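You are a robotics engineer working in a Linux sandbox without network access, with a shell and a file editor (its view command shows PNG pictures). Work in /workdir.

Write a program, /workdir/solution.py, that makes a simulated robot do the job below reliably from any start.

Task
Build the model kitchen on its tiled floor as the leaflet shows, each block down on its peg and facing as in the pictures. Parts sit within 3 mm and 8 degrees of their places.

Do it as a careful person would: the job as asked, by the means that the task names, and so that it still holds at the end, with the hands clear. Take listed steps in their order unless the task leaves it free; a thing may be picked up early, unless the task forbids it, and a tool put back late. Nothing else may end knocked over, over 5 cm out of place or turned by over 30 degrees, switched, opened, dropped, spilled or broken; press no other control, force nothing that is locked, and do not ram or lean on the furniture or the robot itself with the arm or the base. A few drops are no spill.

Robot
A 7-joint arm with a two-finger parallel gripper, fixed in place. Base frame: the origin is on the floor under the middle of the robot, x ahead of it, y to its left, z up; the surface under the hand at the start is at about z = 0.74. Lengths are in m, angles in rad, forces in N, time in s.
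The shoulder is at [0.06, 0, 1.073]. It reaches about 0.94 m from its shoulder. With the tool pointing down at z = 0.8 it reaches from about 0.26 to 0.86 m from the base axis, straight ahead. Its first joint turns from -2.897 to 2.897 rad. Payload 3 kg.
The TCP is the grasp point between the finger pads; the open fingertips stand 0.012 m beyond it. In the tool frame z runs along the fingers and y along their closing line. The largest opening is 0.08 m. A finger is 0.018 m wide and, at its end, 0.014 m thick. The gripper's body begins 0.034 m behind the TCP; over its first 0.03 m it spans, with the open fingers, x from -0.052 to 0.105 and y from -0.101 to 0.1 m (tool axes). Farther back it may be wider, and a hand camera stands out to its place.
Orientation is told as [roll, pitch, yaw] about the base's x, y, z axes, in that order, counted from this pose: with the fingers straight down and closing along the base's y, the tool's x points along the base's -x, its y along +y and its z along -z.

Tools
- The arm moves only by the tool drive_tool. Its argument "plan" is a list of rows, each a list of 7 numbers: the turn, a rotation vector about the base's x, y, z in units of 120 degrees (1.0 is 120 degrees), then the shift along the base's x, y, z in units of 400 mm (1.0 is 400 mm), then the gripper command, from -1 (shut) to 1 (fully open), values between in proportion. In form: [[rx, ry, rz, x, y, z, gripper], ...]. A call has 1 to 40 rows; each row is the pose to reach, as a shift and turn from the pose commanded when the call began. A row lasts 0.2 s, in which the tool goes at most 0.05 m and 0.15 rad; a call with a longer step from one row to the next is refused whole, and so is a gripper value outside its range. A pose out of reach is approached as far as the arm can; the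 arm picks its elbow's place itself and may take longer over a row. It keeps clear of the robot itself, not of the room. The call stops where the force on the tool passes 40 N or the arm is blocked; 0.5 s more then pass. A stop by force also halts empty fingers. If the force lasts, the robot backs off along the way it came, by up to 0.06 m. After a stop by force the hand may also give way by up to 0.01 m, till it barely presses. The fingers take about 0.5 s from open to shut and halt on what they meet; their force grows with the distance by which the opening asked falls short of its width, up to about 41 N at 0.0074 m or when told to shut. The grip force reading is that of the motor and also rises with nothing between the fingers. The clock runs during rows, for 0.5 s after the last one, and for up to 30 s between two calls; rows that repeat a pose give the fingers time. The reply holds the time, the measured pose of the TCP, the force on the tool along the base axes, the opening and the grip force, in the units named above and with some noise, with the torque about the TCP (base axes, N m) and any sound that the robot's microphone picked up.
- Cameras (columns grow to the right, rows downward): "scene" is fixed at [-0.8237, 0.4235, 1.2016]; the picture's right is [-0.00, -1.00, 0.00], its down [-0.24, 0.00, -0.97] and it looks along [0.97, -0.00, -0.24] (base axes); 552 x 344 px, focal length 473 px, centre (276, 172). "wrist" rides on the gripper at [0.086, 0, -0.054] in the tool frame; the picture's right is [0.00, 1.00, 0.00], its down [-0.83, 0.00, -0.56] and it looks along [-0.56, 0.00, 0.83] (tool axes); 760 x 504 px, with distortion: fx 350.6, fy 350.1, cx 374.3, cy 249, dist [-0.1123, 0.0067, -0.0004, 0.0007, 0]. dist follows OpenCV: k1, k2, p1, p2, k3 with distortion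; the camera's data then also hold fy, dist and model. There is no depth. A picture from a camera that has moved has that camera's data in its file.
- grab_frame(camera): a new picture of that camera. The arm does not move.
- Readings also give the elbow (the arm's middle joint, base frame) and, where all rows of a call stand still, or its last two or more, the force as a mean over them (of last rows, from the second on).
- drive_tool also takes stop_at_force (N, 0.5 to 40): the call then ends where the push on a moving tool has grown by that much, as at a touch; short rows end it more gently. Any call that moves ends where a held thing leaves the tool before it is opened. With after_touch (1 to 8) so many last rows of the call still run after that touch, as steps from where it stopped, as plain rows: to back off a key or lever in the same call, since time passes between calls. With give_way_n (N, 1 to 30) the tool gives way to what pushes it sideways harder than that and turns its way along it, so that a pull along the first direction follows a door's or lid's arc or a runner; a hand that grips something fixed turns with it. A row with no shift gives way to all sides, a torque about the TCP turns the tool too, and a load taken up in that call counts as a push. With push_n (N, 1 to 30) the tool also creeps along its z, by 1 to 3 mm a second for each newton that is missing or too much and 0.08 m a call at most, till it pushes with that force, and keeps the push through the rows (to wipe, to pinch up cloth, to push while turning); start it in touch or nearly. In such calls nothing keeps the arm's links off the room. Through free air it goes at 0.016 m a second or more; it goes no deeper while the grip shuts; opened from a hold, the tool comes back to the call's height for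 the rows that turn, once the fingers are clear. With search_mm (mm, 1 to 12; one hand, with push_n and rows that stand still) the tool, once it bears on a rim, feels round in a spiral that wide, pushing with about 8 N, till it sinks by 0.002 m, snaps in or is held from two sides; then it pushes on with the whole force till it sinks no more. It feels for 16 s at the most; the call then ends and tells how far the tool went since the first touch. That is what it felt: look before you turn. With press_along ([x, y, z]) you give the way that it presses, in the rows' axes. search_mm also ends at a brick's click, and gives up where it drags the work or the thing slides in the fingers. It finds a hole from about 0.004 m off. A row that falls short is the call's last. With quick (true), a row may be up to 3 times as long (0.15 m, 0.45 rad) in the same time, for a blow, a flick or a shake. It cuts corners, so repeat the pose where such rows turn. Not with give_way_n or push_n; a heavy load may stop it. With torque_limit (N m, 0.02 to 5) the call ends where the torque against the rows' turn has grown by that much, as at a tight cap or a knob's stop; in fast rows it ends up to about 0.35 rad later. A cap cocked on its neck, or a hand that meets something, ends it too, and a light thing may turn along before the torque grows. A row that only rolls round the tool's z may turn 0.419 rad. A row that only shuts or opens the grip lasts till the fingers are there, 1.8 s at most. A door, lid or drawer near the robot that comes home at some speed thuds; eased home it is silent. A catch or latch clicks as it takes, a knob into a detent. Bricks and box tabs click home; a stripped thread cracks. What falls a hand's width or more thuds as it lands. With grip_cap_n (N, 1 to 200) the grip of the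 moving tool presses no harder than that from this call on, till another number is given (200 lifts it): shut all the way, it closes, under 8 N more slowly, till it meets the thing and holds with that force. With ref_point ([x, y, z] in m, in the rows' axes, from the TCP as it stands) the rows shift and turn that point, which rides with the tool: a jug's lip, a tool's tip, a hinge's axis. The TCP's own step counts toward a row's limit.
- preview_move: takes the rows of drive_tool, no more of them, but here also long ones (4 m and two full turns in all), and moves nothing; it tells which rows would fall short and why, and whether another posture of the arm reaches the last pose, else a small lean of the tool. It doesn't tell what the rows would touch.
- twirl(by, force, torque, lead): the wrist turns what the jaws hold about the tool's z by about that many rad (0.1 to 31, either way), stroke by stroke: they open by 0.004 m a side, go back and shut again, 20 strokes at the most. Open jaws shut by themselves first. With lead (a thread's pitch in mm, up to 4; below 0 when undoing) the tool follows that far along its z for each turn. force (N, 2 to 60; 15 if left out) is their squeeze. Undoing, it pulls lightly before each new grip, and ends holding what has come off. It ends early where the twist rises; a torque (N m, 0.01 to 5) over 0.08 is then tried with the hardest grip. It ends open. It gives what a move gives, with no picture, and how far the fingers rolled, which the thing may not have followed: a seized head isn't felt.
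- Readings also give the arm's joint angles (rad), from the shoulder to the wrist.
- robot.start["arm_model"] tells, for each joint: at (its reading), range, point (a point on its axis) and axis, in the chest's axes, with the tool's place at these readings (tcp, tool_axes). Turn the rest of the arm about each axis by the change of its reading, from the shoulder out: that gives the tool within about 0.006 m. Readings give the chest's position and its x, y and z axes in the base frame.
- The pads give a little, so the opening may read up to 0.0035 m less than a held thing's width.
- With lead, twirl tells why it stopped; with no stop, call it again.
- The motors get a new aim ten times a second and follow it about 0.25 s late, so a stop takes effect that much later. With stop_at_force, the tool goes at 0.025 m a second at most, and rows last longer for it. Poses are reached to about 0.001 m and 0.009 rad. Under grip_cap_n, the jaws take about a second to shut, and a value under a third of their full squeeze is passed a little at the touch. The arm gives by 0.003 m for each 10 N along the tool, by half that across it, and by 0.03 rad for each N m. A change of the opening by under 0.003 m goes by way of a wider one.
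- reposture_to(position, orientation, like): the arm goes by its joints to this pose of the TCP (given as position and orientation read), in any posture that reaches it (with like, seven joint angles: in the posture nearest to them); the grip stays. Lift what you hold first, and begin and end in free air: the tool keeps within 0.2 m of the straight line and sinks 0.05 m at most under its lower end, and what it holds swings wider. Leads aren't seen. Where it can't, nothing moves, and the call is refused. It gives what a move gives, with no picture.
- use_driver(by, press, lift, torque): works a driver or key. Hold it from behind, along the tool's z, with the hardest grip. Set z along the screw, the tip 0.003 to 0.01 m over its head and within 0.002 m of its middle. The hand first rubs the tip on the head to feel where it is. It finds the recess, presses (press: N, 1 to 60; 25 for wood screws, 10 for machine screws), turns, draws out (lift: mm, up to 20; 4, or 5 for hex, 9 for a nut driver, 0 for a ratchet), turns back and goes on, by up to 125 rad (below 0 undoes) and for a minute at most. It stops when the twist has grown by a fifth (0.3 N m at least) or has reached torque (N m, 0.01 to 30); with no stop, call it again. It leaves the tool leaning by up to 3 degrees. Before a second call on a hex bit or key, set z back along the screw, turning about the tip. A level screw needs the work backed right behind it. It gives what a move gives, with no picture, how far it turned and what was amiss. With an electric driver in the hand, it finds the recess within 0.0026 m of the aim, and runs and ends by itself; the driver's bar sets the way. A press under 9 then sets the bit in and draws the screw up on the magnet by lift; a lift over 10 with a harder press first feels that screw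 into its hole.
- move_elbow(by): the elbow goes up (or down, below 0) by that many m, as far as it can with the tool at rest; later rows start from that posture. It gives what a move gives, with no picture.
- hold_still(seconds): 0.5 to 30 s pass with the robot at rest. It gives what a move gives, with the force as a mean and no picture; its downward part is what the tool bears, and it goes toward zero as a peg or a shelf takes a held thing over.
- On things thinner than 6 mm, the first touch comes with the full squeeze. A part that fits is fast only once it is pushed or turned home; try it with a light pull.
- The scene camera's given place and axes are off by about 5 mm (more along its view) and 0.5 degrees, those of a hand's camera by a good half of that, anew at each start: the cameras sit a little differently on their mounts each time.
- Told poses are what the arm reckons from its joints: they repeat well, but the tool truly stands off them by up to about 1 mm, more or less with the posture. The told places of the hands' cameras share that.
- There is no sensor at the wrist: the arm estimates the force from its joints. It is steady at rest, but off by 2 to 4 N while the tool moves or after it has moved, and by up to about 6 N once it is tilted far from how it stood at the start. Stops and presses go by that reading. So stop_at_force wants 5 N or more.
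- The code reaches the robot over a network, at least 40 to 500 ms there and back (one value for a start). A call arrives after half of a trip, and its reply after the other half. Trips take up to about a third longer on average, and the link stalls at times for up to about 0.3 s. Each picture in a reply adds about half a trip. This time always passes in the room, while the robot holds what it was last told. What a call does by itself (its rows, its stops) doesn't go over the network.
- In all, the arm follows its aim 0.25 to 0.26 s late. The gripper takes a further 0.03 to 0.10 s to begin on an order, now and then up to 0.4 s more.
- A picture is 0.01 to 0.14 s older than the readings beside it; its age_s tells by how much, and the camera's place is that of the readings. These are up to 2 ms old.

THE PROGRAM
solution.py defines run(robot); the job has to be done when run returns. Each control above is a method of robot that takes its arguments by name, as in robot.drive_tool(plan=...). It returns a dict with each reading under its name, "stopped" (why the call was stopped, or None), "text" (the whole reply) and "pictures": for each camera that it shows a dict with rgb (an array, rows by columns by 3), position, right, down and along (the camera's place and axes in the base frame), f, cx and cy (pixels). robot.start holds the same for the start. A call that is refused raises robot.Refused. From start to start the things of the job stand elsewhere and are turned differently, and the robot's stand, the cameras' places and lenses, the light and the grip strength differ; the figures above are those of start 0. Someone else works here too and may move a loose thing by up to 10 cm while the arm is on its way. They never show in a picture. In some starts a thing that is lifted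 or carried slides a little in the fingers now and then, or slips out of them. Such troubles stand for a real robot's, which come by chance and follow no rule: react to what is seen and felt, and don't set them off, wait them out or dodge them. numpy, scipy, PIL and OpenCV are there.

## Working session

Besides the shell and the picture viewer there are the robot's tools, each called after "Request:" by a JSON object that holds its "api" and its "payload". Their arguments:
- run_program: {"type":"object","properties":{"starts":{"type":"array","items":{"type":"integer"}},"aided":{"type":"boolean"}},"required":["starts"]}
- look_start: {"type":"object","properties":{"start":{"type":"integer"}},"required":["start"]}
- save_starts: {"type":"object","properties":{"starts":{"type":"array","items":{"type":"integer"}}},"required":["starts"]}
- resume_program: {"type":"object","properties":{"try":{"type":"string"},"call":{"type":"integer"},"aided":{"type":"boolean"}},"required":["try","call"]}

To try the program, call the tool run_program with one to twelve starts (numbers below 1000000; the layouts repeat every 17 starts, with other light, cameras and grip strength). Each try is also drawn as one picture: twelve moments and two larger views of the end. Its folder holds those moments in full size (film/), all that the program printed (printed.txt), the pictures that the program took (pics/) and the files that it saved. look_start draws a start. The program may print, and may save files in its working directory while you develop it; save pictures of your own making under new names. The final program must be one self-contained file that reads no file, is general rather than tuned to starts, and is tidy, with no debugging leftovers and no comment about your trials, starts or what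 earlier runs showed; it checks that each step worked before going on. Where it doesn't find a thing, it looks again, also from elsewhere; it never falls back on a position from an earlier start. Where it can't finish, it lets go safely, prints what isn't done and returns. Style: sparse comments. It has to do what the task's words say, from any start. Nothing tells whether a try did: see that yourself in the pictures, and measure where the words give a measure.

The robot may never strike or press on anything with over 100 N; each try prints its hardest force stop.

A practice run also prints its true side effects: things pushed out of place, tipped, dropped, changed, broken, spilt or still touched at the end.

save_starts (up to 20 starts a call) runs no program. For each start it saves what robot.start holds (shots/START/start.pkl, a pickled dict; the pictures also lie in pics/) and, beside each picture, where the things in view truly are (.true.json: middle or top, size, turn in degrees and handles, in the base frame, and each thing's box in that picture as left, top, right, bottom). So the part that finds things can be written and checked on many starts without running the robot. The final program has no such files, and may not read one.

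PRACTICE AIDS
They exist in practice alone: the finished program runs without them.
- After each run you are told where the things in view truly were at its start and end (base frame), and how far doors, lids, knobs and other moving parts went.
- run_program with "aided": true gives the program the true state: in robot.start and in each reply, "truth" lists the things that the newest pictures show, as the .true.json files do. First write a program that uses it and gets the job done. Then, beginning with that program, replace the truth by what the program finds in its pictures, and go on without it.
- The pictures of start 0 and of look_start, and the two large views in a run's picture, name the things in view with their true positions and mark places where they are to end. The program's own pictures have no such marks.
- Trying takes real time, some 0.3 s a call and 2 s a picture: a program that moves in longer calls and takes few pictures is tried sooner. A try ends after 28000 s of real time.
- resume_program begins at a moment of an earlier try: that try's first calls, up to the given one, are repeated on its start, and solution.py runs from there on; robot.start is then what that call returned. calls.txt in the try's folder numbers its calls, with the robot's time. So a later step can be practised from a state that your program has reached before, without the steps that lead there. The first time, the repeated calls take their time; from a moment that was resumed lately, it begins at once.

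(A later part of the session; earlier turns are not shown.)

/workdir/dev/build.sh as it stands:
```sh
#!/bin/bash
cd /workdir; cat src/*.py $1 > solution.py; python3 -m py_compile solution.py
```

```bash
cd /workdir && awk 'length>130{print FILENAME": "FNR}' solution.py; grep -n "#" solution.py | grep -v -- "-----"; grep -n "open(\|pickle\|truth\|print(" solution.py; cat src/00_head.py src/10_parts.py src/28_kinds.py
```

```text
1160:# Balls round the forearm: back from the wrist, along the wrist's axis, and their radius.
1231:        # Where the tool comes into line with the forearm the wrist turns over, unless it goes straight through.
1450:# How far the fingers' closing line may be swung round the vertical, or tipped out of the level.
1779:# Where the camera stands, where it looks and how it is swung: round the floor, and over one half of the bench.
2097:                print(f"Trying again: {mishap}.")
2321:        print("The kitchen is built.")
2323:        print(f"Stopped: {reason}. Not in place: {', '.join(slot.kind.name for slot in builder.scene.open_slots())}.")
"""Builds the model kitchen of the leaflet on its tiled floor."""
import collections
import contextlib
import copy
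import functools
import itertools
import math

import cv2
import numpy as np
from scipy import ndimage, special
from scipy.spatial.transform import Rotation

cv2.setNumThreads(1)

MM = 0.001
UP = np.array([0.0, 0.0, 1.0])
CORNERS = np.array(list(itertools.product((-1.0, 1.0), repeat=3)))


class Mishap(Exception):
    """A step did not work, and is to be tried again."""


class Unfinished(Exception):
    """The job can't be finished."""


# ---------------------------------------------------------------- geometry

def unit(v):
    return v / np.maximum(np.linalg.norm(v, axis=-1, keepdims=True), 1e-12)


def wrap(angle):
    return (angle + math.pi) % (2 * math.pi) - math.pi


def turn(w):
    return Rotation.from_rotvec(np.reshape(w, (-1, 3))).as_matrix().reshape(np.shape(w) + (3,))


def turn_z(angle):
    return turn(np.multiply.outer(angle, UP))


def turn_vector(R):
    return Rotation.from_matrix(R).as_rotvec()


def pose(R=np.eye(3), p=(0.0, 0.0, 0.0)):
    R, p = np.asarray(R), np.asarray(p)
    T = np.zeros(np.broadcast_shapes(R.shape[:-2], p.shape[:-1]) + (4, 4))
    T[..., :3, :3], T[..., :3, 3], T[..., 3, 3] = R, p, 1.0
    return T


def inverse(T):
    R = np.swapaxes(T[..., :3, :3], -1, -2)
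    return pose(R, -(R @ T[..., :3, 3:])[..., 0])


def apply(T, points):
    return np.asarray(points) @ np.swapaxes(T[..., :3, :3], -1, -2) + (T[:3, 3] if T.ndim == 2 else T[..., None, :3, 3])


def shifted(T, by):
    return pose(T[..., :3, :3], T[..., :3, 3] + by)


def backed(T, by):
    return shifted(T, -by * T[..., :3, 2])


def twisted(T, step, about):
    """T turned by step[3:] about a point and then shifted by step[:3]."""
    R = turn(step[..., 3:])
    return pose(R, about + step[..., :3] - R @ about) @ T


def grid(*axes):
    return np.stack(np.meshgrid(*axes, indexing="ij"), -1)


def in_batches(function, items, size=10000):
    return np.concatenate([function(items[i:i + size]) for i in range(0, max(len(items), 1), size)])


def heading(T):
    return math.atan2(T[1, 0], T[0, 0])


def angle_between(A, B):
    return float(np.linalg.norm(turn_vector(A[:3, :3] @ B[:3, :3].T)))


def distance(A, B):
    return np.linalg.norm(A[..., :3, 3] - B[..., :3, 3], axis=-1)


class Boxes:
    """Oriented boxes: their poses (n, 4, 4) and half sizes (n, 3)."""

    def __init__(self, poses=(), halves=()):
        self.poses = np.reshape(poses, (-1, 4, 4))
        self.halves = np.reshape(halves, (-1, 3))

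    @staticmethod
    def spanning(spans):
        spans = np.reshape(spans, (-1, 3, 2)) * MM
        return Boxes(pose(p=spans.mean(2)), np.abs(spans[..., 1] - spans[..., 0]) / 2)

    def __add__(self, other):
        return Boxes(np.concatenate([self.poses, other.poses]), np.concatenate([self.halves, other.halves]))

    def __len__(self):
        return len(self.halves)

    def __getitem__(self, index):
        return Boxes(self.poses[index], self.halves[index])

    def moved(self, T):
        return Boxes(T @ self.poses, self.halves)

    def grown(self, by):
        return Boxes(self.poses, self.halves + by)

    def corners(self):
        return apply(self.poses, CORNERS * self.halves[:, None]).reshape(-1, 3)

    def local(self, points):
        return (points - self.poses[:, None, :3, 3]) @ self.poses[:, :3, :3]

    def contain(self, points):
        return in_batches(lambda some: (np.abs(self.local(some)) <= self.halves[:, None]).all(2).any(0), points)

    def hide(self, eye, points):
        """Which of the points lie behind or inside a box, as seen from the eye."""
        if len(points) > 10000:
            return in_batches(functools.partial(self.hide, eye), points)
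        middle = points.mean(0)
        sight, to_box = middle - eye, self.poses[:, :3, 3] - eye
        along = np.clip(to_box @ sight / (sight @ sight), 0, 1)
        spread = np.linalg.norm(points - middle, axis=1).max()
        near = self[np.linalg.norm(to_box - along[:, None] * sight, axis=1) < spread + np.linalg.norm(self.halves, axis=1)]
        start = near.local(eye[None])
        step = 1 / (near.local(points) - start + 1e-12)
        centre, width = -start * step, np.abs(near.halves[:, None] * step)
        low, high = centre - width, centre + width
        enter = np.maximum(np.maximum(low[..., 0], low[..., 1]), low[..., 2])
        leave = np.minimum(np.minimum(high[..., 0], high[..., 1]), high[..., 2])
        return ((enter < leave) & (enter < 1) & (leave > 0)).any(0)

    def clearance(self, placements, others, cap=0.03):
        """For each placement of these boxes, a lower bound of their distance from the others."""
        result = np.full(len(placements), cap)
        mine = placements[:, None] @ self.poses
        offset = others.local(mine[..., :3, 3].reshape(-1, 3))
        rough = np.linalg.norm(np.maximum(np.abs(offset) - others.halves[:, None], 0), axis=2)
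        j, k = np.nonzero(rough < np.tile(np.linalg.norm(self.halves, axis=1), len(placements)) + cap)
        for s in range(0, len(j), 20000):
            jj, kk = j[s:s + 20000], k[s:s + 20000]
            R = np.swapaxes(others.poses[jj, :3, :3], 1, 2) @ mine.reshape(-1, 4, 4)[kk, :3, :3]
            t, a, b, A = offset[jj, kk], others.halves[jj], self.halves[kk % len(self)], np.abs(R)
            gap = np.maximum((np.abs(t) - a - (A @ b[..., None])[..., 0]).max(1),
                             (np.abs((t[:, None] @ R)[:, 0]) - b - (a[:, None] @ A)[:, 0]).max(1))
            u, v = [1, 2, 0], [2, 0, 1]
            cross = (np.abs(t[:, v, None] * R[:, u] - t[:, u, None] * R[:, v])
                     - a[:, u, None] * A[:, v] - a[:, v, None] * A[:, u]
                     - b[:, None, u] * A[:, :, v] - b[:, None, v] * A[:, :, u])
            sine = np.sqrt(np.maximum(1 - R * R, 1e-9))
            gap = np.maximum(gap, np.where(sine > 0.02, cross / sine, -1.0).max((1, 2)))
            np.minimum.at(result, kk // len(self), gap)
        return result


def join(groups):
    return sum(groups, Boxes())


# ---------------------------------------------------------------- the kit and its leaflet (sizes in mm)

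PEG_HEIGHT = 5


def block(width, depth, low, high, x=0.0, y=0.0):
    return x - width / 2, x + width / 2, y - depth / 2, y + depth / 2, low, high


def peg(level, x=0.0, y=0.0, width=14, depth=14):
    return block(width, depth, level, level + PEG_HEIGHT, x, y)


ROW, ISLAND_ROW, MIDDLE, ISLAND_MIDDLE = 62.0, -50.0, 20.5, -30.5
FLOOR_PEGS = ([(x, ROW) for x in (-118.5, -77.5, -36.5, MIDDLE, 77.5, 118.5)]
              + [(ISLAND_MIDDLE + x, ISLAND_ROW) for x in (-51, 0, 51)])
FLOOR = Boxes.spanning([block(290, 190, -15, 0)] + [peg(0, x, y) for x, y in FLOOR_PEGS])
TILE_LINES = ([((x, -94, 0), (x, 94, 0), UP, True) for x in range(-120, 121, 40)]
              + [((-144, y, 0), (144, y, 0), UP, True) for y in range(-80, 81, 40)])
BENCH_HEIGHT, MAT_LEVEL, TABLE_LEVEL, TRAY_HEIGHT = 0.74, -0.015, -0.025, 0.06
WORK_MAT, MAT_LABEL = Boxes.spanning(block(900, 320, -10, 0)), Boxes.spanning(block(106, 23, -1, 0, -387, -147))
LEAFLET = Boxes.spanning(block(420, 3, 0, 300, y=1.5))


# ---------------------------------------------------------------- the blocks and their places (sizes in mm)

QUARTER_TURNS = np.rint(Rotation.create_group("O").as_matrix())
CREAM, WHITE, BLACK = (-0.02, -0.02, 0.36), (-0.045, 0.04, 0.52), (-0.04, 0.07, -0.85)


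class Pattern:
    """Marks on one face of a block: printed ones that change its brightness, or pegs, which change its hue."""

    def __init__(self, half, lean, marks, raised, trust):
        R = turn([lean, 0, 0])
        self.half, self.raised, self.trust = np.abs(R.T) @ half, raised, trust
        self.frame, self.marks = pose(R, R[:, 2] * self.half[2]), np.array(marks) * (MM, MM, MM, MM, 1)

    def measure(self, T, view, others):
        """How strongly the marks show (1: as printed), the spread of that figure, and how squarely they are seen."""
        frame = T @ self.frame
        eye = apply(inverse(frame), view.eye) - (self.marks[:, :2].mean(), self.marks[:, 2:4].mean(), 0)
        sight = unit(eye)
        if sight[2] < 0.22:
            return None
        pixel = np.linalg.norm(eye) / view.focal[0] / np.sqrt(1 - sight[:2] ** 2)
        inner = self.half[:2] - 0.6 * MM - 1.3 * pixel
        axes = [np.linspace(-r, r, max(3, int(2 * r / max(step, 0.5 * MM)))) for r, step in zip(inner, pixel)]
        points = apply(frame, grid(*axes, [0.0]).reshape(-1, 3))
        uv = view.project(points)
        seen = view.shows(uv) & ~others.hide(view.eye, points)
        if inner.min() < 2 * MM or seen.mean() < 0.3:
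            return None
        shift = -self.raised * 0.7 * PEG_HEIGHT * MM * sight[:2] / sight[2]
        spans = [[special.ndtr((axis - mark[2 * k] - shift[k]) / blur) - special.ndtr((axis - mark[2 * k + 1] - shift[k]) / blur)
                  for k, (axis, blur) in enumerate(zip(axes, np.hypot(pixel, 0.4 * MM)))] for mark in self.marks]
        model = sum(mark[4] * np.outer(*span) for mark, span in zip(self.marks, spans)).ravel()
        colours = view.colours(uv)
        actual = tint(colours) @ (1, -1, 0) if self.raised else np.log(colours @ (0.6, 0.3, 0.1) + 6)
        actual = actual * (-1 if self.raised and np.median(tint(colours)[:, 1]) < -0.6 else 1)
        shading = np.polynomial.legendre.legvander2d(*(grid(*axes) / inner).reshape(-1, 2).T, (2, 2 if self.raised else 4))[seen]
        both = np.column_stack([model, actual])[seen]
        model, actual = (both - shading @ np.linalg.lstsq(shading, both, rcond=1e-4)[0]).T
        power = model @ model + 1e-9
        strength = model @ actual / power
        return strength, 2.7 * np.std(actual - np.clip(strength, 0, 1.5) * model) / math.sqrt(power), sight[2]

    def evidence(self, T, view, others):
        """The log odds that the marks are there. Seen at a slant, they fade in the gloss."""
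        strength, spread, facing = self.measure(T, view, others) or (0.0, 100.0, 1.0)
        usual = min(2 * facing - 0.3, 1.0)
        there, absent = (1.6 * spread) ** 2 + 0.3 ** 2, (1.6 * spread) ** 2 + 0.08 ** 2
        strength = np.clip(strength, 0.0, 1.3 + spread)
        odds = 0.5 * ((strength - 0.06) ** 2 / absent - (strength - usual) ** 2 / there + math.log(absent / there))
        return self.trust * math.asinh(odds / self.trust)


class Kind:
    """A kind of block. Its frame lies in the middle of its body, with the front towards -y.

    The sizes are given from its foot. Marks are rectangles (from, to, from, to, change of log brightness)."""

    def __init__(self, name, size, colour, extras=(), front=(), top=(), holes=((0, 0, 15, 15),),
                 likenesses=1, tubes=(), handles=Boxes()):
        self.name, self.colour = name, np.float32(colour)
        self.half = np.array(size) * MM / 2
        self.boxes = Boxes.spanning([block(*size[:2], 0, size[2]), *extras]).moved(pose(p=-self.half * UP))
        self.body, self.extras = self.boxes[:1], self.boxes[1:]
        panels = [[(x, y, size[2] / 2) for x, y in ((a, c), (b, c), (b, d), (a, d))] for a, b, c, d, dark in top if dark < -1]
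        lines = [(panel[k - 1], panel[k], UP, False) for panel in panels for k in range(4)]
        face = [[(x, -size[1] / 2, z - size[2] / 2) for x, z in ((a, c), (b, c), (b, d), (a, d))] for a, b, c, d, _ in front]
        marks = [(*corners[:2], (0, -1, 0), True) for corners in face if corners[2][2] - corners[1][2] < 0.55]
        marks += [(corners[k - 1], corners[k], (0, -1, 0), False)
                  for corners in face if np.ptp(corners, axis=0)[::2].min() > 15 for k in range(4)]
        self.plain, self.outline = Outline(self.body, 0.003), Outline(self.boxes, 0.002, lines)
        self.marked = Outline(self.boxes, 0.002, lines + marks)
        if tubes:
            tubes = [(np.subtract(a, self.half * UP / MM), np.subtract(b, self.half * UP / MM), r) for a, b, r in tubes]
            circle = turn_z(np.linspace(0, 2 * math.pi, 17))[:, 0]
            rims = [(b + r * u, b + r * v, UP, False) for _, b, r in tubes if r > 5 for u, v in zip(circle, circle[1:])]
            self.outline = self.marked = Outline(self.body, 0.0015, rims, tubes, self.extras.grown(-0.6 * MM))
        self.pegs = self.extras[[span[5] - span[4] == PEG_HEIGHT for span in extras] or slice(0)]
        self.handles = handles.moved(pose(p=-self.half * UP))
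        self.likenesses = pose(turn_z(np.arange(likenesses) * 2 * math.pi / likenesses))
        front = [(a, b, c - size[2] / 2, d - size[2] / 2, dark) for a, b, c, d, dark in front]
        foot = [(x - w / 2, x + w / 2, -y - d / 2, -y + d / 2, -0.5) for x, y, w, d in holes]
        pegs = [(*span[:4], 0.3) for span in extras if span[5] - span[4] == PEG_HEIGHT]
        self.patterns = [Pattern(self.half, *face) for face in ((math.pi / 2, front, False, 6), (0, top, False, 6),
                                                                (0, pegs, True, 6), (math.pi, foot, False, 1.5)) if face[1]]

    def probes(self):
        """Points inside the block and just outside of it, with weights that add up to 1 and to -1."""
        cells = grid(*[np.arange(-0.0385, 0.04, 0.0035)] * 3).reshape(-1, 3)
        extras = apply(self.extras.poses, grid(*[(-0.6, 0, 0.6)] * 3).reshape(-1, 3) * self.extras.halves[:, None]).reshape(-1, 3)
        groups = [cells[self.body.contain(cells) & ~self.body.grown(-0.004).contain(cells)], extras[::2],
                  cells[self.boxes.grown(0.0062).contain(cells) & ~self.boxes.grown(0.0027).contain(cells)][::3]]
        return np.vstack(groups), np.concatenate([np.full(len(g), w / len(g)) for g, w in zip(groups, (0.6, 0.4, -1))])

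    def turns(self, within):
        """The quarter turns that leave the body's shape as it is, to within so much."""
        return QUARTER_TURNS[np.abs(np.abs(QUARTER_TURNS) @ self.half - self.half).max(1) <= within / 2 + 1e-9]


def line(half, level, width=1.0, dark=-0.9):
    return -half, half, level - width / 2, level + width / 2, dark


def door(level, dark):
    return [line(16, level - 3, 1, dark), line(20, level, 0.5, dark), line(16, level + 3, 1, dark), line(20, 5.4, 0.4, -0.5)]


WIDE = Kind("wide drawer", (72, 40, 52), CREAM, [peg(52)], [line(28, 48.7, 0.7), line(35, 25.7, 0.4), line(28, 22.3, 0.7)])
LOW = Kind("low drawer", (40, 40, 33), CREAM, [peg(33)], [line(15, 29.5, dark=-0.6), line(19, 5, 0.4, -0.5)])
HOB = Kind("hob", (72, 40, 10), WHITE, [peg(10, 0, 13, 30, 6)], top=[(-28.7, 28.7, -18.5, 3.9, -1.2)])
SPLASHBACK = Kind("splashback", (72, 14, 34), (-0.09, -0.71, 0.1), [peg(34, 0, 0, 30, 6)], holes=[(0, 0, 31, 7)], likenesses=2)
HOOD = Kind("hood", (58, 22, 36), (-0.05, 0.05, 0.3), [block(20, 16, 36, 50, y=3)],
            [line(22, 7.5), line(22, 28)] + [(x - w, x + w, 7.5, 28, -0.9) for x, w in ((-21.5, 0.5), (0, 1), (21.5, 0.5))],
            holes=[(0, 4, 31, 7)])
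OVEN = Kind("oven", (40, 40, 70), (0.0, 0.02, 0.05), [peg(70)],
            [line(18.6, 67.1, 3.7), line(16.2, 47.2, 25.4), line(18.6, 28.3, 3.8), line(16.2, 11.8, 18.5)])
COFFEE = Kind("coffee machine", (40, 40, 70), BLACK, [peg(70)],
              [line(14.8, 52.4, 21.9, 0.8), line(3, 57.7, 11.5, -0.8), line(20, 18.6, 37.2, 0.6),
               line(18.6, 33.6, 3.8, -0.6), line(16.2, 14.3, 23.4, -0.6)])
CUPBOARD = Kind("cupboard", (40, 40, 44), CREAM, front=[line(15, 3.5, dark=-0.4)])
LARDER = Kind("larder", (40, 40, 147), CREAM, front=door(67.5, -0.8))
FRIDGE = Kind("fridge", (40, 40, 147), (-0.2, 0.15, 0.1), front=door(58.3, -0.55))
ISLAND = Kind("island unit", (50, 46, 51), (0.0, -0.01, -0.45), [peg(51)], [line(24, z, 0.6, -0.35) for z in (4.5, 20, 35.5)])
ISLAND_TOP = Kind("island top", (158, 54, 11), WHITE, [peg(11, -50, 4.5), peg(11, 47.2, -16, 6, 6)],
                  top=[(32.5, 62, -3.5, 18.5, -0.4)], holes=[(x, 0, 15, 15) for x in (-51, 0, 51)])
SCALE = Kind("scale", (23.8, 25.7, 9.7), (-0.04, 0.05, -1.0), [block(15, 15, 9.7, 15.8)], likenesses=2,
             tubes=[((0, 0, 9.7), (0, 0, 15.8), 9.25)],
             handles=join(Boxes.spanning(block(18.5, 8, 9.7, 15.8)).moved(pose(turn_z(k * math.pi / 8))) for k in range(8)))
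SPOUT = [(0, 0, 11.8), (0, 0, 27), (0, 3, 29.3), (0, 12, 30), (0, 14.3, 28), (0, 14.3, 23.5)]
TAP = Kind("tap", (14, 14, 11.8), (-0.02, 0.02, -0.1),
           [block(3.8, 3.8, 11.8, 30), block(3.8, 15, 28, 31.8, y=7.5), block(3.4, 3.4, 23.5, 30, y=14.3)],
           holes=[(0, 0, 7, 7)], tubes=[(a, b, 2.0) for a, b in zip(SPOUT, SPOUT[1:])],
           handles=Boxes.spanning(block(4, 13, 17, 32, y=3.5)))
SMALL = (SCALE, TAP)


class Slot:
    """A place in the kitchen, in the floor's frame, and the slot whose peg it sits on."""

    def __init__(self, kind, x, y, on=None):
        self.kind, self.on = kind, on
        foot = np.zeros(3) if on is None else on.T[:3, 3] + on.kind.half * UP
        self.T = pose(p=foot + (x * MM, y * MM, kind.half[2]))


def leaflet_steps():
    lows = [Slot(LOW, x, ROW) for x in (-36.5, 77.5)]
    wide = Slot(WIDE, MIDDLE, ROW)
    hob = Slot(HOB, 0, 0, wide)
    splashback = Slot(SPLASHBACK, 0, 13, hob)
    machines = [Slot(OVEN, 0, 0, lows[0]), Slot(COFFEE, 0, 0, lows[1])]
    cupboards = [Slot(CUPBOARD, 0, 0, slot) for slot in machines]
    tall = [Slot(FRIDGE, -77.5, ROW), Slot(LARDER, -118.5, ROW), Slot(LARDER, 118.5, ROW)]
    units = [Slot(ISLAND, ISLAND_MIDDLE + x, ISLAND_ROW) for x in (-51, 0, 51)]
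    top = Slot(ISLAND_TOP, 0, 0, units[1])
    return [wide, *lows, hob, splashback, Slot(HOOD, 0, -4, splashback), *machines, *cupboards, *tall, *units, top,
            Slot(TAP, 47.2, -16, top), Slot(SCALE, -50, 4.5, top)]
```

```bash
cd /workdir; pgrep -af "dev/plan.py"; sort -s -n -k1,1 /tmp/o1 /tmp/o2 | cut -c1-330
```

```text
17 110s ! isl>(298,100):6.6/0/0 isl>(199,-49):0.8/15/15 isl>(-180,-79):9.3/16/30 islP:7.7/0/0 isl:4.1/0/0 sca>(219,-9):6.0/20/30
18 100s ! isl>(-589,-69):6.7/0/0 hob>(-509,20)P:9.7/15/15 lar>(110,170):1.9/30/30 isl>(60,-49):6.7/0/0 islP:6.0/0/0 isl>(300,-19):1.8/4/15 isl:4.4/0/0 tap:3.6/15/15 sca>(210,-39):6.2/30/30
19 67s wid>(2,0):2.7/30/41 low>(-277,-39):1.8/13/30 fri>(542,-79):5.4/15/15 fri:4.2/30/60 isl>(62,-49):7.1/15/15 islP:6.1/0/0 isl>(-247,110)P:15.1/15/15 isl:4.0/0/0
20 91s ! isl>(251,-39):6.8/0/0 hoo>(-388,-79):7.5/0/0 hoo>(-398,-79):3.6/30/60 ove>(-118,160):1.7/0/0 cof>(-388,160):3.2/45/45 isl>(271,100):1.4/15/15 isl>(-178,-39):9.4/30/30 islP:8.2/0/0 isl>(401,-69):1.9/0/0 isl:4.1/0/0 tap>(381,20):9.3/0/0 tap>(381,20):5.1/30/42 sca>(401,50):4.4/12/15
21 118s ! isl>(240,-39):5.6/0/0 hob:3.1/0/0 ove>(-229,90):3.6/27/45 spl>(540,-89):10.8/0/0 spl>(90,-49):4.8/30/60 fri>(510,60):2.7/15/67 lar>(190,40):2.0/6/45 isl>(350,30):0.8/0/0 isl>(-229,-79):1.5/0/0 lar>(540,-39):8.9/30/30 lar:3.4/30/60 isl>(70,-49):6.8/0/0 islP:6.3/0/0 isl:4.0/0/0 tap:4.7/30/30 sca>(230,20):5.0/11/15
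22 77s ! isl>(-571,-89):7.1/0/0 ! sca>(158,170):4.7/0/0 low>(-191,-29):1.7/0/0 cof>(-351,130):1.5/15/15 isl>(28,-9):7.0/0/0 islP:5.6/0/0 isl>(378,50):1.9/1/15 isl:4.4/0/0 tap:4.5/15/15 sca:3.3/15/15
23 62s cof>(177,-51):1.9/0/0 isl>(67,-52):7.1/15/15 islP:6.2/0/0 isl>(-302,-34):2.0/2/15 isl:4.5/0/0
24 74s ! isl>(-349,10):8.4/0/0 ! tap>(160,-79)H:4.6/0/0 low>(-119,150):1.2/0/0 low>(100,-29):3.4/15/15 ove>(-519,70):7.3/0/0 ove>(-509,90):3.0/30/60 isl>(250,-19):1.0/15/15 isl>(70,-49):8.0/30/30 islP:6.3/0/0 isl:4.1/0/0 sca>(210,-29):5.4/15/15
25 81s ! isl>(-319,100)P:14.9/0/0 spl>(-599,-70):9.4/0/0 spl:5.4/45/45 ove>(-399,-29):5.0/15/15 isl>(60,-39):6.6/0/0 islP:6.1/0/0 isl:4.1/0/0 sca:5.1/15/15
26 91s ! isl>(-561,60):7.0/0/0 ove>(-91,160):1.2/0/0 low>(-281,160):1.5/0/0 low>(-191,-59):1.4/15/15 spl>(498,-80):10.7/15/15 spl:5.3/45/45 isl>(-261,-19):2.3/17/30 lar>(518,-80):8.7/15/15 lar>(248,60):2.2/30/60 isl>(68,-49):6.7/0/0 islP:6.3/0/0 isl:4.4/0/0 sca>(178,-39):4.3/15/15
27 71s ! isl>(-329,-20):5.9/0/0 ! fri>(49,160):1.2/15/15 ! lar>(-40,170):0.8/0/0 ! tap>(170,-79)H:8.6/30/30 low>(-539,9):5.6/0/0 low:4.7/45/45 cof:3.4/45/45 lar>(179,160):1.4/13/45 isl>(70,-49):6.9/0/0 islP:6.3/0/0 isl>(270,-9):2.2/12/30 isl:4.0/0/0
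28 66s low:4.4/30/30 ove>(-221,50):2.9/15/15 cof:3.4/45/45 cup>(-191,-9):1.2/12/30 fri>(588,-49):6.1/30/30 fri>(408,30):2.7/30/60 lar>(88,170):1.7/21/60 isl>(68,-49):6.7/0/0 islP:6.3/0/0 isl>(238,10):1.9/15/15 isl>(-331,120)P:19.0/19/30 isl:4.1/0/0 sca>(228,-69):4.5/20/15
29 51s ! isl>(297,-79):6.2/0/0 low>(-312,-79):1.8/15/15 isl>(327,40):0.9/0/0 isl>(27,-9):6.8/0/0 islP:5.5/0/0 isl:4.1/0/0 tap:3.2/15/15
30 48s ! isl>(540,-79):6.6/0/0 ove>(-409,-49):4.6/45/45 isl>(90,-49):8.5/15/15 islP:6.8/0/0 isl:4.4/0/0 tap>(370,0):10.4/15/15 tap:5.8/30/60
```

```bash
cd /workdir && pkill -f dev/plan.py; dev/build.sh "" && rm -rf /tmp/src_037 && cp -r src /tmp/src_037 && md5sum solution.py && tail -12 solution.py && free -m && df -h /workdir | tail -1
```

```text
fbd5a0632a4b10e8daff40db46238911  solution.py
        self.scout.keep_high(BENCH_HEIGHT + 0.06)


def run(robot):
    builder = Builder(robot)
    try:
        builder.build()
        print("The kitchen is built.")
    except (Unfinished, Mishap, robot.Refused) as reason:
        print(f"Stopped: {reason}. Not in place: {', '.join(slot.kind.name for slot in builder.scene.open_slots())}.")
    finally:
        builder.leave()
               total        used        free      shared  buff/cache   available
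Mem:            3987         396        3505          13         332        3591
Swap:              0           0           0
/dev/vda        252G  7.1G   75G   9% /
```

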